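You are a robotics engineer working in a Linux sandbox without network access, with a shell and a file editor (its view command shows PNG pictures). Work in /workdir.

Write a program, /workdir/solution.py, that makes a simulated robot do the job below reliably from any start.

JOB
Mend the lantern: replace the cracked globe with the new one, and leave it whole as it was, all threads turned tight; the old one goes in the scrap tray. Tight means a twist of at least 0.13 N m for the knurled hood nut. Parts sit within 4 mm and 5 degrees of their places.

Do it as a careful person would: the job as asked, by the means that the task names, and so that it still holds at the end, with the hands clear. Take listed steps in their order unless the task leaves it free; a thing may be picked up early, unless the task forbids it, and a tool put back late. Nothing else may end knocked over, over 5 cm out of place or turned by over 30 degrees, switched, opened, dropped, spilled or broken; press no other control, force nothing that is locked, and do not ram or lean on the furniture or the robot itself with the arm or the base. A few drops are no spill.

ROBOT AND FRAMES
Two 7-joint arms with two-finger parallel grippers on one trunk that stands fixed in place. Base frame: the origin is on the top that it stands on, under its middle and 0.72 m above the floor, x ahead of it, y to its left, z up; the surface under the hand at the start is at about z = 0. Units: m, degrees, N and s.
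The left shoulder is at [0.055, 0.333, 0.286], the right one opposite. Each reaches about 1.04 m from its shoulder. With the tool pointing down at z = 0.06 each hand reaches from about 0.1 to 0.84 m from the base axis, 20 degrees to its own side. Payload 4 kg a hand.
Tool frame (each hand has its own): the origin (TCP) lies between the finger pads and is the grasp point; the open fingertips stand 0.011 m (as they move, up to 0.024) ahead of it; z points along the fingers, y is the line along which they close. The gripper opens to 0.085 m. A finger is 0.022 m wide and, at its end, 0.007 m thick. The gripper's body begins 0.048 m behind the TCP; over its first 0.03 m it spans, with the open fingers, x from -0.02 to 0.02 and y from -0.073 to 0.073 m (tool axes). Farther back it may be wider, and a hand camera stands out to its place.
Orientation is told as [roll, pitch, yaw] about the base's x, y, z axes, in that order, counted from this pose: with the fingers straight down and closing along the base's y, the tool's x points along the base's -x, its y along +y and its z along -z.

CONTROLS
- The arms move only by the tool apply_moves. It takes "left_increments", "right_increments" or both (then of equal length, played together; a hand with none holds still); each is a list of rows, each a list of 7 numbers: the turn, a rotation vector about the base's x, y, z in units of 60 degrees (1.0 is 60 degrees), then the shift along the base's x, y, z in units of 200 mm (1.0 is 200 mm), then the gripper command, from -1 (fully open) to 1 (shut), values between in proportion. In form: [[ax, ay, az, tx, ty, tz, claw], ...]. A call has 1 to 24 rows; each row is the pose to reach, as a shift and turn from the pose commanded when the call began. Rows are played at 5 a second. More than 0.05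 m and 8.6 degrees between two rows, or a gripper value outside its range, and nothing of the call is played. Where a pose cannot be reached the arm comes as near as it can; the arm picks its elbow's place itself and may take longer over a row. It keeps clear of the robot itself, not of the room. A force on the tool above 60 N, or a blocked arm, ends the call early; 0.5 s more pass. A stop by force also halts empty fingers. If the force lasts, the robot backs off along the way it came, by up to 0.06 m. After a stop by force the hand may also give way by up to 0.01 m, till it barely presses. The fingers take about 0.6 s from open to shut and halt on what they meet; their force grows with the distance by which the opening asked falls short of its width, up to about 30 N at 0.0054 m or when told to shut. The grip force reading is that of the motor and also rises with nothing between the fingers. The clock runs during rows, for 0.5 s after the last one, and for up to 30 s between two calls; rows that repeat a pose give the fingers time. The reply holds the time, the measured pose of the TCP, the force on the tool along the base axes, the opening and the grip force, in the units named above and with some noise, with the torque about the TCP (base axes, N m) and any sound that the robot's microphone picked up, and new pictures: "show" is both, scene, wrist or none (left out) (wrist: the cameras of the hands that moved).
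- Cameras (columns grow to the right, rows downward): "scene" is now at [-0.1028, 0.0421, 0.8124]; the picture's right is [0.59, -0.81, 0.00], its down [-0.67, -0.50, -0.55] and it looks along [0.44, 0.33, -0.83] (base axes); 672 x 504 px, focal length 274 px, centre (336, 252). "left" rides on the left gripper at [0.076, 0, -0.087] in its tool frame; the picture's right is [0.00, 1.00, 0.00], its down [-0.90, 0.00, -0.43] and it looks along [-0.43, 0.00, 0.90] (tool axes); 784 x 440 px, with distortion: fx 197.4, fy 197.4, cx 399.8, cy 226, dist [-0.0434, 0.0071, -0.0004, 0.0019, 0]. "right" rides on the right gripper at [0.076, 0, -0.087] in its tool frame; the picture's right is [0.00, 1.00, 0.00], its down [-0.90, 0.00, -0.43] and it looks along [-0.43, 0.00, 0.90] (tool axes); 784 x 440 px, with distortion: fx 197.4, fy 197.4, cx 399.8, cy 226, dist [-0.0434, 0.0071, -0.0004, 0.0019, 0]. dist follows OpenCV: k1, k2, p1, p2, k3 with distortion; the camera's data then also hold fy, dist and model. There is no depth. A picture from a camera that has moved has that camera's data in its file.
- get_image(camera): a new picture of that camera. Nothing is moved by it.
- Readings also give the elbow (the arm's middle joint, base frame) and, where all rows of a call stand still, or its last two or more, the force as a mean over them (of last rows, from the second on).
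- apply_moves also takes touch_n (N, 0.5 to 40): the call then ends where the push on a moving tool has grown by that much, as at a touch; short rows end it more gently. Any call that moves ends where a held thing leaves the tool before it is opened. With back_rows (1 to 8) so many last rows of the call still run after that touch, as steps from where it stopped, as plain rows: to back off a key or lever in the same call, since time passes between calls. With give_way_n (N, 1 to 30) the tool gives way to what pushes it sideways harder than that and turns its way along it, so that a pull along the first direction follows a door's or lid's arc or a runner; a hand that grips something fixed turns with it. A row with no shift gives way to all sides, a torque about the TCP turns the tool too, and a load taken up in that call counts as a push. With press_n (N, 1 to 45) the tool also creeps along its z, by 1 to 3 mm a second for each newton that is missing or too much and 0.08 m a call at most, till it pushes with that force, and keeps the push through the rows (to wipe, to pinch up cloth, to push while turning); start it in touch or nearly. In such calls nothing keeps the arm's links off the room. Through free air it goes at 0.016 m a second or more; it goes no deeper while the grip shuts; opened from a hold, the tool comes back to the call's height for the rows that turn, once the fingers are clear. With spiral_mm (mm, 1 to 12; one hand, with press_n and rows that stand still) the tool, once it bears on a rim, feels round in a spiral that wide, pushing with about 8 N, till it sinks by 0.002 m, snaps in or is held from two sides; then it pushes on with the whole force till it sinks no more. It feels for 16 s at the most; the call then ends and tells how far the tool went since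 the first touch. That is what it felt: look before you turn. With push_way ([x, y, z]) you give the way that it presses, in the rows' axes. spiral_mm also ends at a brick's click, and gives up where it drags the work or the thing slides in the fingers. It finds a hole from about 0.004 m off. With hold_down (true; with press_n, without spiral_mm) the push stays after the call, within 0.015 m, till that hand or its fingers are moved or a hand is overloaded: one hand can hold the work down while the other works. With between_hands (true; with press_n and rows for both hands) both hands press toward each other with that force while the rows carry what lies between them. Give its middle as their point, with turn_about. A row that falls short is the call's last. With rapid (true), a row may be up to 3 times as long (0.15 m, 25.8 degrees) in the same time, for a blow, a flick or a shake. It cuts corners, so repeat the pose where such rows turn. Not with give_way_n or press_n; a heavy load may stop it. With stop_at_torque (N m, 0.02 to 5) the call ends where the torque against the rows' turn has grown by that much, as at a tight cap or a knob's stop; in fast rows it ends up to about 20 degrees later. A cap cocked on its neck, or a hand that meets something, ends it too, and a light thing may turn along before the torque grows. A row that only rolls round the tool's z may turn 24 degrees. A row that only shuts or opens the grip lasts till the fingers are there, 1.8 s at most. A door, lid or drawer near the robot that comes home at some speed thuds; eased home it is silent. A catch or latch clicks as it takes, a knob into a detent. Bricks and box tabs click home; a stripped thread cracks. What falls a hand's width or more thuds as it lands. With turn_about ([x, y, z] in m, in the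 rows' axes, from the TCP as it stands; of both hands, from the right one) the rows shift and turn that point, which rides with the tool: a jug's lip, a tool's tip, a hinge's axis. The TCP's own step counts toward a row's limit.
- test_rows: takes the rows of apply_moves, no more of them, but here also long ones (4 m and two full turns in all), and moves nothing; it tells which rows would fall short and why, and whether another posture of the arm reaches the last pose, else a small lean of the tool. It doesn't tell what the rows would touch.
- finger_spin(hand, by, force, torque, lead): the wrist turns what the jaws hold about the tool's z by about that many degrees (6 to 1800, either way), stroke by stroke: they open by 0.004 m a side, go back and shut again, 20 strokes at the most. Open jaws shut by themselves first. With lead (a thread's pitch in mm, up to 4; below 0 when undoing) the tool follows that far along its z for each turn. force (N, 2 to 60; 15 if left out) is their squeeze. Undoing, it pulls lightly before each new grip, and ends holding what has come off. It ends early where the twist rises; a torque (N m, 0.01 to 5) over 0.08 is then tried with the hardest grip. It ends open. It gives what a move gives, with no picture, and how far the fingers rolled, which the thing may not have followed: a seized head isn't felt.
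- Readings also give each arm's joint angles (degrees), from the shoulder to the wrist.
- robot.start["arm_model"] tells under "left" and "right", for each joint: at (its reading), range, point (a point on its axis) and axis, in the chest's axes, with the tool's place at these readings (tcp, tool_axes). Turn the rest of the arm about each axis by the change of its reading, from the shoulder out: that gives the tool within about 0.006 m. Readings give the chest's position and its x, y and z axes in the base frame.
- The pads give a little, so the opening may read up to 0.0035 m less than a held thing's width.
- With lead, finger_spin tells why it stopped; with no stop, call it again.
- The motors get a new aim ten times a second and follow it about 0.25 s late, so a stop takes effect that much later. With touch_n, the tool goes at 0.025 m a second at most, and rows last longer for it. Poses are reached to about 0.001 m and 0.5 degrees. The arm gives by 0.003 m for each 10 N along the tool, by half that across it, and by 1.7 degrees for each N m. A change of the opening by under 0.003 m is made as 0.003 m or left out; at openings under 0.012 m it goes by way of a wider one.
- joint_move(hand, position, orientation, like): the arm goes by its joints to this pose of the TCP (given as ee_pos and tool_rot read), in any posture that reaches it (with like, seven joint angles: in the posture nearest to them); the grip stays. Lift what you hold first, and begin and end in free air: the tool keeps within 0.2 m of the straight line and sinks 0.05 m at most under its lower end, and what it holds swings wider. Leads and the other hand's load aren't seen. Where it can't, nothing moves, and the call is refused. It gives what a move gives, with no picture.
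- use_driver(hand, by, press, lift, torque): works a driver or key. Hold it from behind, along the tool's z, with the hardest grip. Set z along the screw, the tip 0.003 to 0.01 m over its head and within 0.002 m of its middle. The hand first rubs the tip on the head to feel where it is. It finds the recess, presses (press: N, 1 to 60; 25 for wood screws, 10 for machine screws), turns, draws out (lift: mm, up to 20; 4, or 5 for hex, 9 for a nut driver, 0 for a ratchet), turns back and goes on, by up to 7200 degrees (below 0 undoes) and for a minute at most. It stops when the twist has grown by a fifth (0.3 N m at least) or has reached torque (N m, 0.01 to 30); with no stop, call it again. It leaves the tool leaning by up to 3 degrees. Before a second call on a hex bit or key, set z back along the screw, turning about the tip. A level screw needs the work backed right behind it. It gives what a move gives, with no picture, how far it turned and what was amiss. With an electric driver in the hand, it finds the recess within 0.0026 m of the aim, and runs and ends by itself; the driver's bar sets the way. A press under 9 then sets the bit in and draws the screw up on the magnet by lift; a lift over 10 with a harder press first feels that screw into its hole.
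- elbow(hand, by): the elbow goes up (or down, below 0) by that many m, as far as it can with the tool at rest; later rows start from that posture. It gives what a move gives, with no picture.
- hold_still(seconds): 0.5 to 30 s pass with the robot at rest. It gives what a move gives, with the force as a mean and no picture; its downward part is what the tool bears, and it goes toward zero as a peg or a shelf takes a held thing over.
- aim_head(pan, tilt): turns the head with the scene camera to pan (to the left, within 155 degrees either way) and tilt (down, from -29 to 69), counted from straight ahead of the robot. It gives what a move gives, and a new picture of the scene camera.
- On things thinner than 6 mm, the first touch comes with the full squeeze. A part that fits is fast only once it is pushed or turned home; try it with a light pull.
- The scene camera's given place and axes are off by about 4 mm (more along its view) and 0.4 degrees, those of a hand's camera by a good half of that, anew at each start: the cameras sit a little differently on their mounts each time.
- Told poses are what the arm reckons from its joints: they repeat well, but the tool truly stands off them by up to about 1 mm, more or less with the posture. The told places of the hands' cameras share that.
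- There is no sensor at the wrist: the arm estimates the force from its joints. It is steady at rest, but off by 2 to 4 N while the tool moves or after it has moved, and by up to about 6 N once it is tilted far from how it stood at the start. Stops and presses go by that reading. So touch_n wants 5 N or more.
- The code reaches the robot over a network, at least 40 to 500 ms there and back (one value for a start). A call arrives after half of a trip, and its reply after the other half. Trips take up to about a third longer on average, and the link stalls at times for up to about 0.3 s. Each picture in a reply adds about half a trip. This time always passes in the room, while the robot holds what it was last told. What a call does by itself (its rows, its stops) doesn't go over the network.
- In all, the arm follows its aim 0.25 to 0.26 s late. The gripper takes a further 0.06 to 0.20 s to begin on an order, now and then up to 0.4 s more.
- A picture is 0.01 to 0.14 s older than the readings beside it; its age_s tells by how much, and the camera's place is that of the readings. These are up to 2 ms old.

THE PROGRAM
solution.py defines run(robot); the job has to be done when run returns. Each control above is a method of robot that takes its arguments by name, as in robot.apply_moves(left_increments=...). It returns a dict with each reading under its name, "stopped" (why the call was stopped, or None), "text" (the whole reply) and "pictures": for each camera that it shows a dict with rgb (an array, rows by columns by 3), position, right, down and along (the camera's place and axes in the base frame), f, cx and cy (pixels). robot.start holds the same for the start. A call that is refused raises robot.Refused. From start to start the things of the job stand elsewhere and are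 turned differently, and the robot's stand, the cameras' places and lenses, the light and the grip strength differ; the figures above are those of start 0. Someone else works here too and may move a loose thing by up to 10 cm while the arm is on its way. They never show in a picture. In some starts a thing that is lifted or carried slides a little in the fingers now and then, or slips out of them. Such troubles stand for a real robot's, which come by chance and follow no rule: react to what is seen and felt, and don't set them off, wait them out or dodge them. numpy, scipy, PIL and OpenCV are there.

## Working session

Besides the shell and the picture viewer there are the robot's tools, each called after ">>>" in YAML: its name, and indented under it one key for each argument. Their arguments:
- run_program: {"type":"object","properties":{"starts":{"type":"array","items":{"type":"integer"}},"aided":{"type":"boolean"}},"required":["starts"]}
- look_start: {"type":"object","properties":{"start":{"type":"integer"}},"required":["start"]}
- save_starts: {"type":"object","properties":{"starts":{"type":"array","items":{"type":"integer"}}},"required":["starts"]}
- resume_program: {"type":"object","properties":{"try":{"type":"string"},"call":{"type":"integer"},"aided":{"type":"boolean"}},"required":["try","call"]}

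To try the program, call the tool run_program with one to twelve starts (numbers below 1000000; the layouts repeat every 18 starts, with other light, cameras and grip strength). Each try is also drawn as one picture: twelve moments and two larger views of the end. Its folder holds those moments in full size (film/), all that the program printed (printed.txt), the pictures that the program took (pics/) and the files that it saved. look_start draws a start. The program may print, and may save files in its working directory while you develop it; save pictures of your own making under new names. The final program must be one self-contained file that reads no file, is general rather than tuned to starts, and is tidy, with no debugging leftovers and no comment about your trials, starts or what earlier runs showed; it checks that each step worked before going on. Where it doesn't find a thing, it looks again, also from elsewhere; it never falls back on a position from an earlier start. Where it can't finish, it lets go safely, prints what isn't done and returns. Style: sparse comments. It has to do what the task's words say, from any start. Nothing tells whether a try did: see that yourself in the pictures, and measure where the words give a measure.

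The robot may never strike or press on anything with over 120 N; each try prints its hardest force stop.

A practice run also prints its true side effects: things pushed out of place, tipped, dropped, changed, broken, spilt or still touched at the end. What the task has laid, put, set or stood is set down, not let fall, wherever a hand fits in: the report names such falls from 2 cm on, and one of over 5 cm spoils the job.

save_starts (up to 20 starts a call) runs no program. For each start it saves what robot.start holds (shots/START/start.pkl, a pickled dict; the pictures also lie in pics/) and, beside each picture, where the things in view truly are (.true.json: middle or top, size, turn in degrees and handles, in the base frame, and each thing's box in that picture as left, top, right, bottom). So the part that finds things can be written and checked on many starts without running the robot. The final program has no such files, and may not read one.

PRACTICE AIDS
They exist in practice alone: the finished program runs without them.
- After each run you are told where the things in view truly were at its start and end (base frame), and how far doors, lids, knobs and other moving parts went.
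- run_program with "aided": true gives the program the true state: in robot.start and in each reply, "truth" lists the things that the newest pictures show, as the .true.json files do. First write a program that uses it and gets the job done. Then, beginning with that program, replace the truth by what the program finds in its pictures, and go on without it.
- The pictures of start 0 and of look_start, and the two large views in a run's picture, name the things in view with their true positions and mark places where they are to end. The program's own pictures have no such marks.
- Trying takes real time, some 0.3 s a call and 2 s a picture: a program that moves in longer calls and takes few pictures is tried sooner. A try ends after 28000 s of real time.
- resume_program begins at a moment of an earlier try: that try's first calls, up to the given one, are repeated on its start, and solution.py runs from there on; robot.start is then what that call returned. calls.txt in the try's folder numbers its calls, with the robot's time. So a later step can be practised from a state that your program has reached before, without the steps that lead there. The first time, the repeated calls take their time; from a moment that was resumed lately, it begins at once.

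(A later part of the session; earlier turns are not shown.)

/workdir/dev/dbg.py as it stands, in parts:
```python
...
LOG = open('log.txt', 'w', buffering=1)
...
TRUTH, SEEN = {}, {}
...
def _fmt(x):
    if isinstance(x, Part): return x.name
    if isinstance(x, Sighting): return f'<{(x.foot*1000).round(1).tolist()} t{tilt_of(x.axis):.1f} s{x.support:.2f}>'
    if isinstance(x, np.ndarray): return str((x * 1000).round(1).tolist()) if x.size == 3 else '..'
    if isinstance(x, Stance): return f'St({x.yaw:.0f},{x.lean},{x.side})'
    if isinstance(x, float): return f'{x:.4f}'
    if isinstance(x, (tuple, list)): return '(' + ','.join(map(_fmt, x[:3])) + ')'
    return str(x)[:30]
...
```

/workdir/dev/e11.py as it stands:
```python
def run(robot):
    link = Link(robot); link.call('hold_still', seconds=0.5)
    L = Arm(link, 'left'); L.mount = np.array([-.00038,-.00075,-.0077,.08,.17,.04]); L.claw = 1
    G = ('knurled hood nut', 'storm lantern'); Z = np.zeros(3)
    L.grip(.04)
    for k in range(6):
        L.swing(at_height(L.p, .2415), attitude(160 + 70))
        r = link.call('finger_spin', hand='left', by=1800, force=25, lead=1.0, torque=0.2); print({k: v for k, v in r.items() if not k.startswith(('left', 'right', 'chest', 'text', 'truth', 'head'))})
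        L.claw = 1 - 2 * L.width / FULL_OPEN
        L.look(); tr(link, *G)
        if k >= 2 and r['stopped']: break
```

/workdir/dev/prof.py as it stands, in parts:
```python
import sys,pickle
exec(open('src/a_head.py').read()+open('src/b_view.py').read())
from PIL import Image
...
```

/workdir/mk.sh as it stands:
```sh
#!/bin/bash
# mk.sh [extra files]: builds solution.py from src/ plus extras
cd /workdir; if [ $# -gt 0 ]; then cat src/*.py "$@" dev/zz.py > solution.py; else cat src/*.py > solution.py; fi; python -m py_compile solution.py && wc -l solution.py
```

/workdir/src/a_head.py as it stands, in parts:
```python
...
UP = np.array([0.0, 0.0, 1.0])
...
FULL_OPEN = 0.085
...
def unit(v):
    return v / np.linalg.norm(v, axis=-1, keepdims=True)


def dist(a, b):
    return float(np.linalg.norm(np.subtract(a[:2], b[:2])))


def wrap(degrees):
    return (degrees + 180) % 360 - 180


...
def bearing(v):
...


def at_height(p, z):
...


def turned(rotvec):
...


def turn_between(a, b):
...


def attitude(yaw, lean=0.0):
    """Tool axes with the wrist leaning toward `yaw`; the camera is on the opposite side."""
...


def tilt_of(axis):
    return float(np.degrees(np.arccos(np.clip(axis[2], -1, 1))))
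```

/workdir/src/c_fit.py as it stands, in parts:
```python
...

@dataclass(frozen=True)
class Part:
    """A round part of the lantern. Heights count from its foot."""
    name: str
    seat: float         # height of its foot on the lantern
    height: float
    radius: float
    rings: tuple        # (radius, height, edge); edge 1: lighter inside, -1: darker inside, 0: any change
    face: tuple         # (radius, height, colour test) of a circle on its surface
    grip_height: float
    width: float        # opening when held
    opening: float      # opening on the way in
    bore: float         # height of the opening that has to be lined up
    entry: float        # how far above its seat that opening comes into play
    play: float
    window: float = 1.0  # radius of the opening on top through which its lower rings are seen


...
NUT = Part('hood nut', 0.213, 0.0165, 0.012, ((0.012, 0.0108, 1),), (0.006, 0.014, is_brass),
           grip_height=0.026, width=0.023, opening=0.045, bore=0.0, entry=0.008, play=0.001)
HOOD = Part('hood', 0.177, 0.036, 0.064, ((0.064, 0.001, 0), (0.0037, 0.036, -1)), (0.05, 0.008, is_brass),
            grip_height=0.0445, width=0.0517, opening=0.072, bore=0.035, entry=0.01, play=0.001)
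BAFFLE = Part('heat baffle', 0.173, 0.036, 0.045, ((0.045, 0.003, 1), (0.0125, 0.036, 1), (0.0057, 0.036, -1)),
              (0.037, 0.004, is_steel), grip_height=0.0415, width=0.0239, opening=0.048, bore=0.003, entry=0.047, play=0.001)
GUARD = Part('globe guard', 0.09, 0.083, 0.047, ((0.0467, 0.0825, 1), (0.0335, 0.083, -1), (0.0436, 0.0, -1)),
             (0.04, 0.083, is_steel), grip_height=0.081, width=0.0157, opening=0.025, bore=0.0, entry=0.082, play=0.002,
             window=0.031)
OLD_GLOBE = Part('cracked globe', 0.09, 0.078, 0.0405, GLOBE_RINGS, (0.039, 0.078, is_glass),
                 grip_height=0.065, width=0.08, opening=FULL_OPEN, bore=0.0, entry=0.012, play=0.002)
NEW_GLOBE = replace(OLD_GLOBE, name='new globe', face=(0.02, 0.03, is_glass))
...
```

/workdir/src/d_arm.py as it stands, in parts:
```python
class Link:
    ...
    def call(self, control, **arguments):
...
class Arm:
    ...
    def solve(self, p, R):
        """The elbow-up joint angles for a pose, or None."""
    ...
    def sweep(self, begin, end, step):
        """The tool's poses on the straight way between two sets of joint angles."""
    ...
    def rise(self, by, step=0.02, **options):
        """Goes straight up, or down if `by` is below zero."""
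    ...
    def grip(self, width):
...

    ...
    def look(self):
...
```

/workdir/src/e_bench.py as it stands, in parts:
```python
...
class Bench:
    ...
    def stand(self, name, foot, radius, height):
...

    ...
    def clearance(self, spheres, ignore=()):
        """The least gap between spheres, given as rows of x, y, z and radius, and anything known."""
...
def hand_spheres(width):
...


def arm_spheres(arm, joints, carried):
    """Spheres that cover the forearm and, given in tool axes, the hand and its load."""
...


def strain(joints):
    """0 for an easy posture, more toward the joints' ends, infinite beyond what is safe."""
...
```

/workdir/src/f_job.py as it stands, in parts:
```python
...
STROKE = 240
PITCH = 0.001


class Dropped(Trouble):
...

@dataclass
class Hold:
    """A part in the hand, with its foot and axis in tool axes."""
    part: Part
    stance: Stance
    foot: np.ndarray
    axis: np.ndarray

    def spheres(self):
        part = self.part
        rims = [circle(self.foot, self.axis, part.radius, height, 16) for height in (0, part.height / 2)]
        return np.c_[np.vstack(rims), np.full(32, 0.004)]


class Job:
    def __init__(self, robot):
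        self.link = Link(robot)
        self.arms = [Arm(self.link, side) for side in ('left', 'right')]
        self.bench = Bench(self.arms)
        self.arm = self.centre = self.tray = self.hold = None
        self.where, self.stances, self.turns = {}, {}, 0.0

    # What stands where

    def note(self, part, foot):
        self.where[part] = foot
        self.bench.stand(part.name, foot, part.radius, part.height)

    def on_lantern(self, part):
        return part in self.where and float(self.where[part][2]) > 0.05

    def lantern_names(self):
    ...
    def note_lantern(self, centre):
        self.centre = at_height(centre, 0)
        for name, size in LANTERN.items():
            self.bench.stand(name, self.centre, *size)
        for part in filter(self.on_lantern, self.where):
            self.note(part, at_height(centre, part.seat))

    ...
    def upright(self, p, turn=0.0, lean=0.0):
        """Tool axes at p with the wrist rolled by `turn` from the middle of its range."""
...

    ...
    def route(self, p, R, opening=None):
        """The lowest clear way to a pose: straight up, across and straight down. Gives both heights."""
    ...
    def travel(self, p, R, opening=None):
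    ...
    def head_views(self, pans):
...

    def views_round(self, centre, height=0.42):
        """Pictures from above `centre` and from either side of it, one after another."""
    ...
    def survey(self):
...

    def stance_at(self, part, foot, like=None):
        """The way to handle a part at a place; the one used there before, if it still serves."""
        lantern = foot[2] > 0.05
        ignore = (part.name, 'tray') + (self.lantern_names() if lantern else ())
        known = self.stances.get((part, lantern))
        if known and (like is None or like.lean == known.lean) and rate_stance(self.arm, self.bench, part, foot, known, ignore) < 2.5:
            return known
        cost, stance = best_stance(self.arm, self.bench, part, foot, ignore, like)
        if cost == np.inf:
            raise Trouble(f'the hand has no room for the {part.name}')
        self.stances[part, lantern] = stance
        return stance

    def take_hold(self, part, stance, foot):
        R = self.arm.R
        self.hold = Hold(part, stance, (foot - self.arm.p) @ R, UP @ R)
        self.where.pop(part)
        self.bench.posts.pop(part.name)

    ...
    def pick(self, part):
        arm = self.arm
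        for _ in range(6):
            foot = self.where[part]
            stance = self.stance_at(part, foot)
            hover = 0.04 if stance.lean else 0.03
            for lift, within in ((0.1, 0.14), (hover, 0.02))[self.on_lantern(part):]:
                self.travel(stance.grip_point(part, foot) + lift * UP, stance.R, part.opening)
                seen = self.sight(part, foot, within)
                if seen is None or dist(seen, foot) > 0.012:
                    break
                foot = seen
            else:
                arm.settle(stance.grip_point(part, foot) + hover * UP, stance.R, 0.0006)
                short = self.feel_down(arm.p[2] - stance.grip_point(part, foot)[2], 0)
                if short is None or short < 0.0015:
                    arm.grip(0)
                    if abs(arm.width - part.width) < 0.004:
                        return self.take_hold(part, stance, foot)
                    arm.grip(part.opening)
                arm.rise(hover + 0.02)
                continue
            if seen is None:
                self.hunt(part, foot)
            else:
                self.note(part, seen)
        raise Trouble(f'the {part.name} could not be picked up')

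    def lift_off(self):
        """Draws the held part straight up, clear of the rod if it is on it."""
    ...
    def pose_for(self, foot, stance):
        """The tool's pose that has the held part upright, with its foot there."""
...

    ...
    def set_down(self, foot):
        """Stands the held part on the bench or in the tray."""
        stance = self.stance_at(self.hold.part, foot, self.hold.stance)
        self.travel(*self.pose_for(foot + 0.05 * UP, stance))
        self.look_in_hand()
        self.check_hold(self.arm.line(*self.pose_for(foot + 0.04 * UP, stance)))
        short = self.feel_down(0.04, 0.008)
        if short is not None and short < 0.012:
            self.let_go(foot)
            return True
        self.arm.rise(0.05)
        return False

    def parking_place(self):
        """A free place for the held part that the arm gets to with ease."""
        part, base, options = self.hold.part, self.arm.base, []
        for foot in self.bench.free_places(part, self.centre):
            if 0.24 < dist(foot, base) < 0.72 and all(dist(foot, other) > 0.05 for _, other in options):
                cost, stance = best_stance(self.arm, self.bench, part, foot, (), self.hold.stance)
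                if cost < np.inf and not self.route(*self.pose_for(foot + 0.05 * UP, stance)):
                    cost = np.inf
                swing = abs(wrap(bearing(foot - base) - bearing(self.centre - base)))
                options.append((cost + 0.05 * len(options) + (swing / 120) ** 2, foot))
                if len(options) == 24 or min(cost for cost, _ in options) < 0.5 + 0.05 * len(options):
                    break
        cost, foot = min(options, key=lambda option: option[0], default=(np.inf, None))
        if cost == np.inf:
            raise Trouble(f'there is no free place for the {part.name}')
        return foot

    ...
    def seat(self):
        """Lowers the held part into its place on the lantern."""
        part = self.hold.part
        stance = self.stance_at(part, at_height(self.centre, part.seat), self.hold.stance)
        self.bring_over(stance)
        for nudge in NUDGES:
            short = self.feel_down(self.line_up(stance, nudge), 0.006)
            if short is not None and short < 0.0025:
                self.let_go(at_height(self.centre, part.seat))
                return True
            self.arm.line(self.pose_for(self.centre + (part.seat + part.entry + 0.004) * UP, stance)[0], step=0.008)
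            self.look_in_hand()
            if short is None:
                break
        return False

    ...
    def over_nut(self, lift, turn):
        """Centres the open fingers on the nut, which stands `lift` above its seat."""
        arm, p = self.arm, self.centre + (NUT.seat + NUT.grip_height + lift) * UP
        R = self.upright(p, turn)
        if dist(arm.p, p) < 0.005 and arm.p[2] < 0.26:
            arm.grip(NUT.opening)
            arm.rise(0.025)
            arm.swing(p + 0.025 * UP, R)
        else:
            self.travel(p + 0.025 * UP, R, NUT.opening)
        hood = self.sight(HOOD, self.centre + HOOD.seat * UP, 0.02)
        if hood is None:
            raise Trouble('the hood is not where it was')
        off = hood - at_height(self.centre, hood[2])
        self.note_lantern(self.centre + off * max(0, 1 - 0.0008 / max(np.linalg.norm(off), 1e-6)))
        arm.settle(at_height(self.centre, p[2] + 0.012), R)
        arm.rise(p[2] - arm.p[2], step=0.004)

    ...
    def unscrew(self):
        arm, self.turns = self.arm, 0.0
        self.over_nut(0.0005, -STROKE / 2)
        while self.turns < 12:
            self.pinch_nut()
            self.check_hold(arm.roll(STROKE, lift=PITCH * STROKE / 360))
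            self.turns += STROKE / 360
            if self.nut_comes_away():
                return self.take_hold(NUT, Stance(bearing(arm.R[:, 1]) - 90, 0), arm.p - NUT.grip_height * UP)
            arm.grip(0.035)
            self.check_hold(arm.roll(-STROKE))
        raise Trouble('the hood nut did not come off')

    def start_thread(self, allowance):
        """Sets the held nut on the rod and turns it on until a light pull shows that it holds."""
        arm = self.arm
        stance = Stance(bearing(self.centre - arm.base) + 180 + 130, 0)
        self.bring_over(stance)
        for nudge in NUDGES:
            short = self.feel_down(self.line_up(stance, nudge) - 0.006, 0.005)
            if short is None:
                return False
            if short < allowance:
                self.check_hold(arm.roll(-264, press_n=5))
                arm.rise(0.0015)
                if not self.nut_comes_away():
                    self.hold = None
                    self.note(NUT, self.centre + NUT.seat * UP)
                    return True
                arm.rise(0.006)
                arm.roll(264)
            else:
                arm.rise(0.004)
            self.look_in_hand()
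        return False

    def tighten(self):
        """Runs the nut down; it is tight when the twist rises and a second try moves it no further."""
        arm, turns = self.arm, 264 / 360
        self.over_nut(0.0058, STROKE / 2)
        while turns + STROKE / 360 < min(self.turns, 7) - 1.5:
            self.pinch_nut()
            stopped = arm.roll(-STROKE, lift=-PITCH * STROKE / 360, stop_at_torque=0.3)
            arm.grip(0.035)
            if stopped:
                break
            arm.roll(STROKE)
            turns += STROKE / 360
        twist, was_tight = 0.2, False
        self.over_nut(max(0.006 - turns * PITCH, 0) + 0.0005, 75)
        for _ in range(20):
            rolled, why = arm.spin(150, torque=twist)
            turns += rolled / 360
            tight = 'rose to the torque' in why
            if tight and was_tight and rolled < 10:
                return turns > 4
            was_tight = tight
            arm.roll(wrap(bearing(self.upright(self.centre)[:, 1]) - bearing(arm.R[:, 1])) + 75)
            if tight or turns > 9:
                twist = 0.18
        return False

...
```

```bash
cd /workdir; cp -r src src_v1; python - <<'E'
import re
def sub(f,a,b,n=1):
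    s=open(f).read(); assert s.count(a)>=1,(f,a); open(f,'w').write(s.replace(a,b) if n==0 else s.replace(a,b,n))
c='src/c_fit.py'; e='src/e_bench.py'; j='src/f_job.py'; h='src/a_head.py'
sub(c,'''@dataclass(frozen=True)
class Part:''','''@dataclass(frozen=True)
class Grip:
    """The TCP stands `offset`, in tool axes, from this height on a part's axis; the tool leans against that axis."""
    height: float
    lean: float = 0.0
    offset: tuple = (0.0, 0.0, 0.0)


@dataclass(frozen=True)
class Part:''')
sub(c,"    grip_height: float\n","    grips: tuple\n")
sub(c,"grip_height=0.026,","grips=(Grip(0.026),),")
sub(c,"grip_height=0.0445,","grips=(Grip(0.0445),),")
sub(c,"grip_height=0.0415,","grips=(Grip(0.0415),),")
sub(c,"grip_height=0.081, width=0.0157, opening=0.025, bore=0.0, entry=0.082, play=0.002,\n             window=0.031)",
 "grips=(Grip(0.081, 35, (0, 0.0383, -0.0145)), Grip(0.081, 35, (0, -0.0383, -0.0145))),\n             width=0.0157, opening=0.025, bore=0.0, entry=0.082, play=0.002, window=0.031)")
sub(c,"grip_height=0.065,","grips=(Grip(0.065, 35), Grip(0.065, -35)),")
sub(h,'''def tilt_of(axis):
    return float(np.degrees(np.arccos(np.clip(axis[2], -1, 1))))
''','''def tilt_of(axis):
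    return float(np.degrees(np.arccos(np.clip(axis[2], -1, 1))))


def tipped(axis):
    """The shortest turn that takes the vertical to `axis`."""
    return turned(unit(np.cross(UP, axis) + [1e-9, 0, 0]) * tilt_of(axis))
''')
s=open(e).read()
s=s[:s.index('@dataclass(frozen=True)\nclass Stance:')]+'''@dataclass
class Stance:
    """How the hand takes a part: the grip, and the yaw about the part's axis."""
    grip: Grip
    yaw: float
    axis: tuple = (0.0, 0.0, 1.0)

    @property
    def R(self):
        return tipped(self.axis) @ attitude(self.yaw, self.grip.lean)

    def grip_point(self, foot):
        return foot + self.grip.height * np.array(self.axis) + self.R @ self.grip.offset


def rate_stance(arm, bench, part, foot, stance, ignore):
    p, R, carried = stance.grip_point(foot), stance.R, hand_spheres(part.opening)
    postures = [arm.solve(p + lift * UP, R) for lift in (0, 0.06, 0.16)]
    cost = max(map(strain, postures))
    if cost == np.inf:
        return cost
    gap = min(bench.clearance(arm_spheres(arm, joints, carried), ignore) for joints in postures)
    return np.inf if gap < 0.004 else cost + 3 * max(0, 1 - gap / 0.04) ** 2 + (stance.grip.lean < 0)


def best_stance(arm, bench, part, foot, ignore, grips, axis=UP):
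    """The cost and the stance for handling the part there with one of these grips."""
    azimuth = bearing(foot - arm.base)
    stances = [Stance(grip, wrap(azimuth + turn), axis) for grip in grips for turn in range(0, 360, 10 if grip.lean else 30)]
    return min(((rate_stance(arm, bench, part, foot, stance, ignore), stance) for stance in stances), key=lambda rated: rated[0])
'''
open(e,'w').write(s)
sub(j,"grip_point(part, foot)","grip_point(foot)",0)
sub(j,"NUT.grip_height","NUT_GRIP.height",0)
sub(j,"PITCH = 0.001\n","PITCH = 0.001\nNUT_GRIP = NUT.grips[0]\n")
sub(j,"Stance(bearing(arm.R[:, 1]) - 90, 0)","Stance(NUT_GRIP, bearing(arm.R[:, 1]) - 90)")
sub(j,"Stance(bearing(self.centre - arm.base) + 180 + 130, 0)","Stance(NUT_GRIP, bearing(self.centre - arm.base) + 180 + 130)")
sub(j,"hover = 0.04 if stance.lean else 0.03","hover = 0.04 if stance.grip.lean else 0.03")
sub(j,'''    def stance_at(self, part, foot, like=None):
        """The way to handle a part at a place; the one used there before, if it still serves."""
''','''    def stance_at(self, part, foot):
        """The way to handle a part at a place; the one used there before, if it still serves."""
        grips = (self.hold.grip,) if self.hold else part.grips
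''')
sub(j,"if known and (like is None or like.lean == known.lean) and rate","if known and known.grip in grips and rate")
sub(j,"foot, ignore, like)","foot, ignore, grips)")
sub(j,"    stance: Stance\n    foot","    grip: Grip\n    foot")
sub(j,'''    def take_hold(self, part, stance, foot):
        R = self.arm.R
        self.hold = Hold(part, stance, (foot - self.arm.p) @ R, UP @ R)''','''    def take_hold(self, part, grip, foot, axis=UP):
        R = self.arm.R
        self.hold = Hold(part, grip, (foot - self.arm.p) @ R, axis @ R)''')
sub(j,"self.take_hold(part, stance, foot)","self.take_hold(part, stance.grip, foot)")
sub(j,"Stance(NUT_GRIP, bearing(arm.R[:, 1]) - 90), arm.p","NUT_GRIP, arm.p")
sub(j,"self.stance_at(self.hold.part, foot, self.hold.stance)","self.stance_at(self.hold.part, foot)")
sub(j,"foot, (), self.hold.stance)","foot, (), (self.hold.grip,))")
sub(j,"part.seat), self.hold.stance)","part.seat))")
sub(j,'''        twist, was_tight = 0.2, False
''','''        was_tight = False
''')
sub(j,"torque=twist)","torque=0.2)")
sub(j,"rolled < 10:","rolled < 30:")
sub(j,'''            if tight or turns > 9:
                twist = 0.18
''','')
sub('dev/dbg.py',"{x.lean},{x.side})","{x.grip.lean},{np.sign(x.grip.offset[1]):.0f})")
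E
cat > dev/e10.py <<'E'


def run(robot):
    job = Job(robot)
    job.survey()
    rng = np.random.default_rng(int(abs(job.centre[0]) * 1e7) % 100000)
    arm = job.arm
    TN = {'hood nut': 'knurled hood nut', 'hood': 'lantern hood', 'new globe': 'globe'}
    for part in (NUT, HOOD, BAFFLE, GUARD, OLD_GLOBE, NEW_GLOBE):
        for attempt in range(3):
            try:
                job.unscrew() if part is NUT else job.pick(part)
                job.lift_off()
                over = job.pose_for
                mode = rng.choice(['away', 'back', 'hover'], p=[.45, .35, .2]) if attempt == 0 else 'away'
                if part in (NEW_GLOBE, OLD_GLOBE, GUARD) and mode == 'hover': mode = 'back'
                if part is OLD_GLOBE: mode = 'away'
                if part is NEW_GLOBE: mode = 'back'
                foot = job.tray if part is OLD_GLOBE else job.parking_place()
                far = job.pose_for(foot + 0.242 * UP, job.stance_at(part, foot))
                seat = at_height(job.centre, part.seat)
                top = job.pose_for(at_height(seat, 0.244), job.stance_at(part, seat))
                share = rng.uniform(0.1, 1)
                if mode == 'hover':
                    job.travel(top[0] + np.r_[rng.normal(0, .001, 2), -rng.uniform(0, .012)], top[1]); poses = [(arm.p, arm.R)] * 2; k = 0
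                else:
                    if part is NEW_GLOBE: arm.rise(0.21)
                    elif mode == 'back': job.travel(*far)
                    else: arm.rise(0.019)
                    poses = arm.sweep(arm.solve(arm.p, arm.R), arm.solve(*(far if mode == 'away' else top)), 0.035)
                    k = int(share * min(len(poses), 20) - 0.01); poses = (poses + poses[-1:] * 3)[:k + 3]
                p, R = arm.p, arm.R
                wide = max(-1, 1 - 2 * (part.width + 0.012) / FULL_OPEN)
                inc = [[*map(float, turn_between(R, B) / 60), *map(float, (q - p) / 0.2), float(wide if i >= k - 1 else 1)] for i, (q, B) in enumerate(poses)]
                arm.claw = wide
                job.link.call('apply_moves', **{f'{arm.side}_increments': inc})
                where = f'{mode} at {dist(poses[k][0] + poses[k][1] @ job.hold.foot, job.centre) * 1000:.0f}mm'
            except Dropped:
                where = 'REAL'
            job.hold = None
            near = arm.p
            arm.rise(max(0.01, 0.36 - arm.p[2]))
            arm.grip(FULL_OPEN)
            name = TN.get(part.name, part.name); TRUTH.pop(name, None)
            n0 = job.link.n
            list(job.views_round(at_height(near, 0), 0.38))
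            job.head_views([bearing(near)])
            t = TRUTH.get(name)
            if t is None:
                print(part.name, where, 'GONE'); break
            c = np.array(t['centre'])
            print(f"{part.name} {where} #{n0}: r{dist(c, job.centre) * 1000:.0f} moved{dist(c, near) * 1000:.0f} z{c[2] * 1000:.0f} tilt{t['tilt']}")
            print('DROP', part.name, where, n0, t, file=LOG)
            if c[2] < 0.07:
                job.bench.stand(part.name, at_height(c, 0), max(part.radius, part.height * .6), max(part.height, 2 * c[2]))
                if t['tilt'] > 10 and 0.2 < dist(c, arm.base) < 0.7:
                    for turn, lean in ((0, 0), (90, 15), (-90, 15)):
                        p = at_height(c, 0.16 if part is NUT else 0.2); R = job.upright(p, turn, lean)
                        if strain(arm.solve(p, R)) < np.inf and job.route(p, R):
                            job.travel(p, R); arm.look()
                    arm.rise(0.1)
                break
            if t['tilt'] > 5 or part is NEW_GLOBE:
                return
            job.note(part, at_height(c, c[2] - part.height / 2))
E
./mk.sh dev/dbg.py dev/e10.py
```

```text
1361 solution.py
```

>>> run_program:
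  starts: [50,51,52,53,54,55,56,57,58,59,60,62]
  aided: true

```text
start 50: the program ran to its end; ended at 734 s after 376 calls; force stops 0; side effects: sl globe old was dropped, not set down; sl guard was dropped, not set down; sl baffle was dropped, not set down; sl hood was dropped, not set down; picture: runs/024_start50/film.png
truly, at the start (base frame, m): globe middle [0.123, 0.169, 0.039], turned -58.0 degrees; globe guard middle [0.255, 0.283, 0.132], turned -135.0 degrees; lantern hood middle [0.255, 0.283, 0.195], turned -135.0 degrees; knurled hood nut middle [0.255, 0.283, 0.221], turned -135.0 degrees; cracked globe middle [0.255, 0.283, 0.129], turned -135.0 degrees; scrap top [0.453, 0.509, 0.004], turned -135.0 degrees; lantern leaflet middle [0.364, -0.035, 0.133], turned -126.0 degrees; storm lantern middle [0.256, 0.285, 0.11], turned -135.0 degrees
truly, at the end (base frame, m): globe middle [0.198, 0.179, 0.041], turned -24.0 degrees; globe guard middle [0.387, 0.214, 0.056], turned -120.0 degrees; heat baffle middle [0.208, 0.032, 0.022], turned 6.0 degrees; lantern hood middle [0.506, 0.318, 0.018], turned -126.0 degrees; knurled hood nut middle [0.445, 0.214, 0.011], turned 156.0 degrees; cracked globe middle [0.445, 0.54, 0.044], turned 165.0 degrees; scrap top [0.433, 0.528, 0.004], turned -147.0 degrees; storm lantern middle [0.257, 0.284, 0.11], turned -135.0 degrees; lantern leaflet middle [0.368, -0.038, 0.133], turned -127.0 degrees
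#106 [254] heard: thud
hood nut back at 0mm #108: r202 moved203 z11 tilt88
hood hover at 2mm #154: r1 moved1 z195 tilt0
#181 [381] heard: thud
hood away at 269mm #183: r253 moved53 z18 tilt0
#213 [442] heard: thud
heat baffle back at 156mm #215: r151 moved62 z22 tilt132
#259 [526] heard: thud
globe guard back at 163mm #261: r149 moved35 z56 tilt22
#302 [604] heard: thud
cracked globe away at 272mm #304: r320 moved33 z44 tilt90
new globe back at 0mm #350: r119 moved118 z41 tilt90

start 51: the program ran to its end; ended at 478 s after 258 calls; force stops 0; side effects: sl globe old was dropped, not set down; sl hood was dropped, not set down; sl guard was dropped, not set down; sl baffle was dropped, not set down; picture: runs/024_start51/film.png
truly, at the start (base frame, m): globe middle [0.506, 0.205, 0.039], turned -22.0 degrees; globe guard middle [0.311, 0.142, 0.132], turned 45.0 degrees; lantern hood middle [0.311, 0.142, 0.195], turned 45.0 degrees; knurled hood nut middle [0.311, 0.142, 0.221], turned 45.0 degrees; cracked globe middle [0.311, 0.142, 0.129], turned 45.0 degrees; scrap top [0.113, -0.085, 0.004], turned 45.0 degrees; lantern leaflet middle [0.356, 0.571, 0.133], turned 51.0 degrees; storm lantern middle [0.309, 0.14, 0.11], turned 45.0 degrees
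truly, at the end (base frame, m): globe middle [0.507, 0.203, 0.039], turned -23.0 degrees; globe guard middle [0.358, -0.065, 0.042], turned 38.0 degrees; heat baffle middle [0.436, 0.031, 0.021], turned -170.0 degrees; lantern hood middle [0.465, 0.243, 0.061], turned 72.0 degrees; knurled hood nut middle [0.391, 0.095, 0.008], turned -58.0 degrees; cracked globe middle [0.09, 0.223, 0.041], turned -62.0 degrees; scrap top [0.113, -0.085, 0.004], turned 45.0 degrees; storm lantern middle [0.309, 0.14, 0.11], turned 45.0 degrees; scrap tray middle [0.113, -0.085, 0.015], turned 45.0 degrees
#97 [215] heard: thud
hood nut back at 58mm #99: r92 moved93 z8 tilt0
#129 [268] heard: thud
hood away at 236mm #131: r184 moved140 z61 tilt53
#169 [333] heard: thud
heat baffle back at 65mm #171: r166 moved167 z21 tilt133
#214 [409] heard: thud
globe guard back at 91mm #216: r212 moved143 z42 tilt0
#243 [456] heard: thud
cracked globe away at 99mm #245: r236 moved188 z41 tilt90
CRASH Trouble('the hand has no room for the new globe') [('pick', 947), ('stance_at', 924)]

start 52: the program ran to its end; ended at 576 s after 322 calls; force stops 0; side effects: sl globe old was dropped, not set down; sl guard was dropped, not set down; sl baffle was dropped, not set down; sl hood was dropped, not set down; picture: runs/024_start52/film.png
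truly, at the start (base frame, m): globe middle [0.463, 0.192, 0.039], turned -117.0 degrees; globe guard middle [0.311, 0.142, 0.132], turned 45.0 degrees; lantern hood middle [0.311, 0.142, 0.195], turned 45.0 degrees; knurled hood nut middle [0.311, 0.142, 0.221], turned 45.0 degrees; cracked globe middle [0.311, 0.142, 0.129], turned 45.0 degrees; scrap top [0.113, -0.085, 0.004], turned 45.0 degrees; lantern leaflet middle [0.313, 0.582, 0.133], turned 51.0 degrees; storm lantern middle [0.309, 0.14, 0.11], turned 45.0 degrees
truly, at the end (base frame, m): 
#106 [233] heard: thud
hood nut away at 116mm #108: r108 moved22 z8 tilt0
#134 [276] heard: thud
hood away at 159mm #136: r157 moved80 z18 tilt180
heat baffle hover at 1mm #176: r1 moved1 z191 tilt0
#203 [384] heard: thud
heat baffle away at 66mm #205: r206 moved90 z22 tilt132
#247 [456] heard: thud
globe guard back at 144mm GONE
#275 [502] heard: thud
cracked globe away at 90mm GONE
new globe back at 56mm GONE

start 53: the program ran to its end; ended at 540 s after 304 calls; force stops 0; side effects: sl globe old on the floor; sl globe old was dropped, not set down; sl guard was dropped, not set down; sl hood was dropped, not set down; sl baffle was dropped, not set down; picture: runs/024_start53/film.png
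truly, at the start (base frame, m): globe middle [0.028, 0.15, 0.039], turned -144.0 degrees; globe guard middle [0.255, 0.283, 0.132], turned -135.0 degrees; lantern hood middle [0.255, 0.283, 0.195], turned -135.0 degrees; knurled hood nut middle [0.255, 0.283, 0.221], turned -135.0 degrees; cracked globe middle [0.255, 0.283, 0.129], turned -135.0 degrees; scrap top [0.453, 0.509, 0.004], turned -135.0 degrees; lantern leaflet middle [0.3, 0.005, 0.133], turned -122.0 degrees; scrap tray middle [0.453, 0.509, 0.015], turned -135.0 degrees; storm lantern middle [0.256, 0.285, 0.11], turned -135.0 degrees
truly, at the end (base frame, m): globe middle [0.092, 0.036, 0.039], turned 93.0 degrees; globe guard middle [0.53, 0.168, 0.042], turned 53.0 degrees; heat baffle middle [0.398, 0.235, 0.023], turned -128.0 degrees; lantern hood middle [0.45, 0.315, 0.018], turned -131.0 degrees; cracked globe middle [-1.66, 0.389, -0.679], turned 4.0 degrees; scrap top [0.449, 0.537, 0.004], turned -139.0 degrees; lantern leaflet middle [0.3, 0.005, 0.133], turned -122.0 degrees; storm lantern middle [0.257, 0.284, 0.11], turned -135.0 degrees
#107 [228] heard: thud
hood nut away at 107mm #109: r99 moved27 z8 tilt0
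#137 [274] heard: thud
hood away at 240mm #139: r195 moved57 z18 tilt0
#167 [318] heard: thud
heat baffle away at 167mm #169: r150 moved87 z23 tilt3
#201 [372] heard: thud
globe guard back at 219mm #203: r269 moved120 z42 tilt180
#245 [441] heard: thud
#247 [443] heard: thud, thud
#248 [446] heard: thud
cracked globe away at 246mm #247: r1919 moved2118 z-679 tilt90
#277 [498] heard: thud
new globe back at 123mm #279: r296 moved234 z39 tilt180

start 54: the program ran to its end; ended at 593 s after 347 calls; force stops 0; side effects: sl globe old was dropped, not set down; sl baffle was dropped, not set down; sl hood was dropped, not set down; sl guard was dropped, not set down; picture: runs/024_start54/film.png
truly, at the start (base frame, m): globe middle [0.153, 0.187, 0.039], turned 76.0 degrees; globe guard middle [0.255, 0.283, 0.132], turned -135.0 degrees; lantern hood middle [0.255, 0.283, 0.195], turned -135.0 degrees; knurled hood nut middle [0.255, 0.283, 0.221], turned -135.0 degrees; cracked globe middle [0.255, 0.283, 0.129], turned -135.0 degrees; scrap top [0.453, 0.509, 0.004], turned -135.0 degrees; lantern leaflet middle [0.37, 0.014, 0.133], turned -133.0 degrees; scrap tray middle [0.453, 0.509, 0.015], turned -135.0 degrees; storm lantern middle [0.256, 0.285, 0.11], turned -135.0 degrees
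truly, at the end (base frame, m): globe middle [0.194, 0.199, 0.041], turned 150.0 degrees; globe guard middle [0.47, 0.249, 0.058], turned 163.0 degrees; heat baffle middle [0.519, 0.233, 0.018], turned -153.0 degrees; lantern hood middle [0.442, 0.31, 0.018], turned -141.0 degrees; cracked globe middle [0.262, 0.542, 0.041], turned 87.0 degrees; scrap top [0.461, 0.522, 0.004], turned -136.0 degrees; storm lantern middle [0.256, 0.284, 0.11], turned -135.0 degrees; lantern leaflet middle [0.373, -0.004, 0.133], turned -137.0 degrees
#108 [228] heard: thud
hood nut back at 29mm #110: r182 moved182 z8 tilt0
hood hover at 2mm #138: r1 moved3 z195 tilt0
#165 [308] heard: thud
hood away at 228mm #167: r188 moved108 z18 tilt0
#195 [355] heard: thud
heat baffle back at 188mm #197: r226 moved103 z26 tilt11
#237 [423] heard: thud
globe guard back at 131mm #239: r164 moved71 z45 tilt90
cracked globe away at 96mm #285: r260 moved220 z41 tilt90
new globe back at 27mm #332: r102 moved104 z41 tilt90

start 55: the program ran to its end; ended at 576 s after 306 calls; force stops 0; side effects: sl globe on the floor; sl guard on the floor; sl baffle on the floor; sl globe old was dropped, not set down; sl baffle was dropped, not set down; sl hood was dropped, not set down; picture: runs/024_start55/film.png
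truly, at the start (base frame, m): globe middle [0.493, 0.244, 0.039], turned 142.0 degrees; globe guard middle [0.311, 0.141, 0.132], turned 45.0 degrees; lantern hood middle [0.311, 0.141, 0.195], turned 45.0 degrees; knurled hood nut middle [0.311, 0.141, 0.221], turned 45.0 degrees; cracked globe middle [0.311, 0.141, 0.129], turned 45.0 degrees; scrap top [0.113, -0.085, 0.004], turned 45.0 degrees; lantern leaflet middle [0.356, 0.539, 0.133], turned 58.0 degrees; storm lantern middle [0.309, 0.14, 0.11], turned 45.0 degrees
truly, at the end (base frame, m): 
hood nut hover at 0mm #102: r0 moved2 z227 tilt0
#135 [291] heard: thud
hood nut away at 100mm #137: r115 moved31 z8 tilt0
#165 [339] heard: thud
hood away at 100mm #167: r133 moved52 z25 tilt159
#205 [405] heard: thud, thud
#206 [406] heard: thud
heat baffle away at 130mm #207: r1902 moved1790 z-702 tilt0
#232 [450] heard: thud
#233 [451] heard: thud
globe guard back at 0mm #234: r546 moved506 z-678 tilt180
#259 [499] heard: thud
cracked globe away at 178mm #261: r391 moved235 z41 tilt90
#289 [548] heard: thud
#290 [550] heard: thud, thud
new globe back at 31mm GONE

start 56: the program ran to its end; ended at 509 s after 271 calls; force stops 0; side effects: sl baffle on the floor; sl globe old was dropped, not set down; sl hood was dropped, not set down; sl baffle was dropped, not set down; sl guard was dropped, not set down; picture: runs/024_start56/film.png
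truly, at the start (base frame, m): globe middle [0.431, 0.263, 0.039], turned -17.0 degrees; globe guard middle [0.311, 0.141, 0.132], turned 45.0 degrees; lantern hood middle [0.311, 0.141, 0.195], turned 45.0 degrees; knurled hood nut middle [0.311, 0.141, 0.221], turned 45.0 degrees; cracked globe middle [0.311, 0.141, 0.129], turned 45.0 degrees; scrap top [0.113, -0.085, 0.004], turned 45.0 degrees; storm lantern middle [0.309, 0.14, 0.11], turned 45.0 degrees
truly, at the end (base frame, m): 
#102 [231] heard: thud
hood nut away at 27mm GONE
#132 [282] heard: thud
hood back at 197mm GONE
#162 [329] heard: thud
#163 [331] heard: thud
heat baffle back at 0mm GONE
#192 [379] heard: thud
globe guard away at 96mm GONE
#221 [427] heard: thud
cracked globe away at 72mm GONE
#254 [483] heard: thud
new globe back at 114mm GONE

start 57: the program ran to its end; ended at 599 s after 345 calls; force stops 0; side effects: sl globe is still touched; sl globe old was dropped, not set down; sl guard was dropped, not set down; sl baffle was dropped, not set down; sl hood was dropped, not set down; picture: runs/024_start57/film.png
truly, at the start (base frame, m): globe middle [0.153, 0.168, 0.039], turned 96.0 degrees; globe guard middle [0.255, 0.283, 0.132], turned -135.0 degrees; lantern hood middle [0.255, 0.283, 0.195], turned -135.0 degrees; knurled hood nut middle [0.255, 0.283, 0.221], turned -135.0 degrees; cracked globe middle [0.255, 0.283, 0.129], turned -135.0 degrees; scrap top [0.453, 0.509, 0.004], turned -135.0 degrees; lantern leaflet middle [0.396, -0.018, 0.133], turned -126.0 degrees; scrap tray middle [0.453, 0.509, 0.015], turned -135.0 degrees; storm lantern middle [0.256, 0.285, 0.11], turned -135.0 degrees
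truly, at the end (base frame, m): 
hood nut hover at 2mm #111: r0 moved3 z227 tilt0
#141 [282] heard: thud
hood nut away at 47mm #143: r342 moved275 z8 tilt180
#183 [347] heard: thud
hood back at 30mm GONE
#212 [390] heard: thud
heat baffle away at 122mm #214: r121 moved69 z23 tilt6
#247 [447] heard: thud
globe guard back at 163mm #249: r135 moved3 z47 tilt90
#295 [521] heard: thud
cracked globe away at 95mm GONE
new globe back at 59mm GONE

start 58: the program ran to its end; ended at 288 s after 131 calls; force stops 0; side effects: sl hood is still touched; picture: runs/024_start58/film.png
truly, at the start (base frame, m): globe middle [0.581, 0.36, 0.039], turned 144.0 degrees; globe guard middle [0.382, 0.212, 0.132], turned 45.0 degrees; lantern hood middle [0.382, 0.212, 0.195], turned 45.0 degrees; knurled hood nut middle [0.382, 0.212, 0.221], turned 45.0 degrees; cracked globe middle [0.382, 0.212, 0.129], turned 45.0 degrees; scrap top [0.184, -0.014, 0.004], turned 45.0 degrees; lantern leaflet middle [0.407, 0.552, 0.133], turned 39.0 degrees; storm lantern middle [0.38, 0.21, 0.11], turned 45.0 degrees
truly, at the end (base frame, m): globe middle [0.581, 0.36, 0.039], turned 144.0 degrees; globe guard middle [0.382, 0.213, 0.132], turned 45.0 degrees; heat baffle middle [0.382, 0.213, 0.191], turned 45.0 degrees; lantern hood middle [0.382, 0.214, 0.261], turned 45.0 degrees; knurled hood nut middle [0.476, 0.15, 0.008], turned -163.0 degrees; cracked globe middle [0.382, 0.212, 0.129], turned 45.0 degrees; scrap top [0.184, -0.014, 0.004], turned 45.0 degrees; storm lantern middle [0.38, 0.211, 0.11], turned 45.0 degrees; lantern leaflet middle [0.407, 0.552, 0.133], turned 39.0 degrees; scrap tray middle [0.184, -0.014, 0.015], turned 45.0 degrees
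#104 [244] heard: thud
hood nut away at 120mm #106: r113 moved22 z8 tilt0
CRASH Trouble('there is no clear way for the arm') [('travel', 785)]

start 59: the program ran to its end; ended at 602 s after 362 calls; force stops 0; side effects: sl globe old on the floor; sl guard on the floor; sl baffle on the floor; sl globe old was dropped, not set down; sl hood was dropped, not set down; sl baffle was dropped, not set down; picture: runs/024_start59/film.png
truly, at the start (base frame, m): globe middle [0.181, 0.296, 0.039], turned -3.0 degrees; globe guard middle [0.12, 0.12, 0.132], turned 90.0 degrees; lantern hood middle [0.12, 0.12, 0.195], turned 90.0 degrees; knurled hood nut middle [0.12, 0.12, 0.221], turned 90.0 degrees; cracked globe middle [0.12, 0.12, 0.129], turned 90.0 degrees; scrap top [0.14, -0.18, 0.004], turned 90.0 degrees
truly, at the end (base frame, m): 
hood nut hover at 1mm #98: r1 moved1 z227 tilt0
#127 [252] heard: thud
hood nut away at 72mm #129: r218 moved125 z8 tilt180
hood hover at 0mm #169: r2 moved3 z195 tilt0
#194 [350] heard: thud
hood away at 141mm #196: r159 moved57 z18 tilt0
heat baffle hover at 0mm #227: r0 moved1 z191 tilt0
#252 [434] heard: thud, thud, thud
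heat baffle away at 116mm #254: r939 moved772 z-702 tilt0
#281 [480] heard: thud, thud
#282 [481] heard: thud
globe guard away at 138mm #283: r179 moved36 z-678 tilt180
#321 [540] heard: thud, thud
#322 [541] heard: thud
cracked globe away at 203mm GONE
#347 [582] heard: thud
new globe back at 129mm #349: r192 moved134 z41 tilt90

start 60: the program ran to its end; ended at 671 s after 329 calls; force stops 0; side effects: sl guard on the floor; sl nut on the floor; sl globe old was dropped, not set down; sl baffle was dropped, not set down; sl hood was dropped, not set down; sl guard was dropped, not set down; picture: runs/024_start60/film.png
truly, at the start (base frame, m): globe middle [0.482, 0.319, 0.039], turned -43.0 degrees; globe guard middle [0.382, 0.212, 0.132], turned 45.0 degrees; lantern hood middle [0.382, 0.212, 0.195], turned 45.0 degrees; knurled hood nut middle [0.382, 0.212, 0.221], turned 45.0 degrees; cracked globe middle [0.382, 0.212, 0.129], turned 45.0 degrees; scrap top [0.184, -0.014, 0.004], turned 45.0 degrees; lantern leaflet middle [0.296, 0.517, 0.133], turned 27.0 degrees; storm lantern middle [0.38, 0.21, 0.11], turned 45.0 degrees; scrap tray middle [0.184, -0.014, 0.015], turned 45.0 degrees
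truly, at the end (base frame, m): globe middle [0.504, 0.264, 0.041], turned -23.0 degrees; globe guard middle [0.422, 0.258, -0.678], turned -145.0 degrees; heat baffle middle [0.331, 0.049, 0.018], turned -147.0 degrees; lantern hood middle [0.599, 0.299, 0.018], turned 161.0 degrees; cracked globe middle [0.186, 0.23, 0.041], turned 39.0 degrees; scrap top [0.184, -0.014, 0.004], turned 45.0 degrees; storm lantern middle [0.384, 0.21, 0.11], turned 150.0 degrees; lantern leaflet middle [0.296, 0.517, 0.133], turned 27.0 degrees
hood nut hover at 2mm #102: r0 moved1 z227 tilt0
#132 [304] heard: thud, thud
#133 [305] heard: thud
hood nut away at 19mm #134: r422 moved386 z-709 tilt88
#162 [361] heard: thud
hood back at 199mm #164: r219 moved88 z18 tilt0
#190 [411] heard: thud
heat baffle back at 0mm #192: r171 moved170 z18 tilt0
#221 [471] heard: thud, thud, thud
globe guard away at 181mm #223: r61 moved182 z-678 tilt180
#267 [560] heard: thud
cracked globe away at 163mm #269: r197 moved149 z41 tilt90
#298 [616] heard: thud
new globe back at 29mm #300: r133 moved132 z41 tilt90

start 62: the program ran to its end; ended at 580 s after 303 calls; force stops 0; side effects: sl globe on the floor; sl globe old was dropped, not set down; sl guard was dropped, not set down; sl baffle was dropped, not set down; sl hood was dropped, not set down; picture: runs/024_start62/film.png
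truly, at the start (base frame, m): globe middle [0.194, 0.154, 0.039], turned 111.0 degrees; globe guard middle [0.212, -0.042, 0.132], turned 135.0 degrees; lantern hood middle [0.212, -0.042, 0.195], turned 135.0 degrees; knurled hood nut middle [0.212, -0.042, 0.221], turned 135.0 degrees; cracked globe middle [0.212, -0.042, 0.129], turned 135.0 degrees; scrap top [0.438, -0.241, 0.004], turned 135.0 degrees; storm lantern middle [0.214, -0.044, 0.11], turned 135.0 degrees; scrap tray middle [0.438, -0.241, 0.015], turned 135.0 degrees
truly, at the end (base frame, m): 
#102 [237] heard: thud
hood nut away at 101mm #104: r156 moved170 z8 tilt0
hood hover at 0mm #132: r1 moved0 z195 tilt0
#158 [330] heard: thud
hood away at 457mm #160: r418 moved60 z18 tilt0
#188 [380] heard: thud
heat baffle away at 213mm #190: r178 moved47 z18 tilt0
#207 [413] stopped in row 8 (right hand): the held thing left the tool
globe guard REAL #209: r1 moved37 z132 tilt0
#235 [462] heard: thud
globe guard away at 164mm GONE
#258 [503] heard: thud
cracked globe away at 77mm GONE
#287 [552] heard: thud, thud
new globe back at 24mm GONE
```

```bash
cd /workdir
for d in runs/024_start*; do echo "$d $(grep 'survey()' $d/log.txt | sed 's/.*globe/globe/') $(grep -E ' T globe \[' $d/log.txt | head -1) $(grep 'stance_at(new' $d/log.txt | head -1 | cut -c1-50)"; done; grep -h DROP runs/024_start5[04]/log.txt | cut -c1-260 | head -8; tail -12 runs/024_start58/log.txt | cut -c1-200 | head -3; grep -B8 Traceback runs/024_start58/log.txt | cut -c1-200
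```

```text
runs/024_start50 globe [123.5,169.1,0.0]    #345 T globe [0.124, 0.17, 0.074] yaw -59.0 tilt 0 #333 [657] stance_at(new globe,[123.5,169.1,0.0]) 
runs/024_start51 globe [506.3,204.8,0.0]    #129 T globe [0.507, 0.203, 0.039] yaw -23.0 tilt 0 
runs/024_start52 globe [461.6,191.1,0.0]    #134 T globe [0.476, 0.187, 0.039] yaw -119.0 tilt 0 #290 [524] stance_at(new globe,[461.6,191.1,0.0]) 
runs/024_start53 globe [29.8,149.3,0.0]    #274 T globe [0.028, 0.15, 0.074] yaw -144.0 tilt 0 #262 [469] stance_at(new globe,[29.8,149.3,0.0]) -
runs/024_start54 globe [152.6,186.2,0.0]    #327 T globe [0.153, 0.186, 0.075] yaw 76.0 tilt 0 #312 [536] stance_at(new globe,[152.6,186.2,0.0]) 
runs/024_start55 globe [492.4,245.4,0.0]    #165 T globe [0.499, 0.249, 0.039] yaw 145.0 tilt 0 #275 [524] stance_at(new globe,[492.4,245.4,0.0]) 
runs/024_start56 globe [430.0,263.8,0.0]  #238 [454] stance_at(new globe,[430.0,263.8,0.0]) 
runs/024_start57 globe [153.0,168.7,0.0]  #313 [548] stance_at(new globe,[153.0,168.7,0.0]) 
runs/024_start58 globe [581.6,361.0,0.0]  
runs/024_start59 globe [182.0,296.8,0.0]    #344 T globe [0.181, 0.296, 0.074] yaw -3.0 tilt 0 #335 [561] stance_at(new globe,[182.0,296.8,0.0]) 
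runs/024_start60 globe [481.5,318.9,0.0]    #221 T globe [0.481, 0.321, 0.039] yaw -43.0 tilt 0 #284 [587] stance_at(new globe,[481.5,318.9,0.0]) 
runs/024_start62 globe [194.0,154.1,0.0]    #235 T globe [0.198, 0.163, 0.039] yaw 110.0 tilt 0 #275 [529] stance_at(new globe,[194.0,154.1,0.0]) 
DROP hood nut back at 0mm 108 {'name': 'knurled hood nut', 'centre': [0.445, 0.214, 0.011], 'size': [0.024, 0.024, 0.016], 'yaw': 156.0, 'tilt': 88, 'foot_top_z': [-0.005, 0.027]}
DROP hood hover at 2mm 154 {'name': 'lantern hood', 'centre': [0.256, 0.283, 0.195], 'size': [0.128, 0.128, 0.036], 'yaw': -135.0, 'tilt': 0, 'foot_top_z': [0.177, 0.213]}
DROP hood away at 269mm 183 {'name': 'lantern hood', 'centre': [0.506, 0.318, 0.018], 'size': [0.128, 0.128, 0.036], 'yaw': -126.0, 'tilt': 0, 'foot_top_z': [0.0, 0.036]}
DROP heat baffle back at 156mm 215 {'name': 'heat baffle', 'centre': [0.208, 0.139, 0.022], 'size': [0.09, 0.086, 0.036], 'yaw': 127.0, 'tilt': 132, 'foot_top_z': [-0.022, 0.066]}
DROP globe guard back at 163mm 261 {'name': 'globe guard', 'centre': [0.387, 0.214, 0.056], 'size': [0.094, 0.094, 0.083], 'yaw': -120.0, 'tilt': 22, 'foot_top_z': [-0.005, 0.116]}
DROP cracked globe away at 272mm 304 {'name': 'cracked globe', 'centre': [0.445, 0.54, 0.044], 'size': [0.081, 0.081, 0.078], 'yaw': 165.0, 'tilt': 90, 'foot_top_z': [-0.004, 0.091]}
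DROP new globe back at 0mm 350 {'name': 'globe', 'centre': [0.198, 0.179, 0.041], 'size': [0.081, 0.081, 0.078], 'yaw': -24.0, 'tilt': 90, 'foot_top_z': [-0.017, 0.098]}
DROP hood nut back at 29mm 110 {'name': 'knurled hood nut', 'centre': [0.435, 0.3, 0.008], 'size': [0.024, 0.024, 0.016], 'yaw': -16.0, 'tilt': 0, 'foot_top_z': [0.0, 0.017]}
#131 [288] stance_at(hood,[721.5,452.8,0.0]) -> St(-170,0.0,0)
#131 [288] stance_at(hood,[381.5,212.8,177.0]) -> St(160,0.0,0)
Traceback (most recent call last):
#128 [284] pick(hood) -> None
   #129 T lantern hood [0.381, 0.214, 0.215] yaw 45.0 tilt 0
#129 [286] apply l p=[382.2,213.3,241.3] r=[-0.1,0.0,160.0] F=[-0.8,0.3,-1.3] Tz=-0.13 w=51.5 q=[17,9,-3,109,1,61,0]
   #130 T lantern hood [0.381, 0.214, 0.261] yaw 45.0 tilt 0
#130 [288] apply l p=[381.9,213.2,287.5] r=[-0.1,0.0,160.0] F=[1.1,-0.9,-0.6] Tz=-0.13 w=51.5 q=[17,6,-3,103,0,70,0]
#131 [288] look_in_hand() -> <[381.9,213.9,243.6] t1.0 s0.98> foot [-0.3,-0.5,43.9] ax [0.8,0.4,-57.3]
#131 [288] stance_at(hood,[721.5,452.8,0.0]) -> St(-170,0.0,0)
#131 [288] stance_at(hood,[381.5,212.8,177.0]) -> St(160,0.0,0)
Traceback (most recent call last):
```

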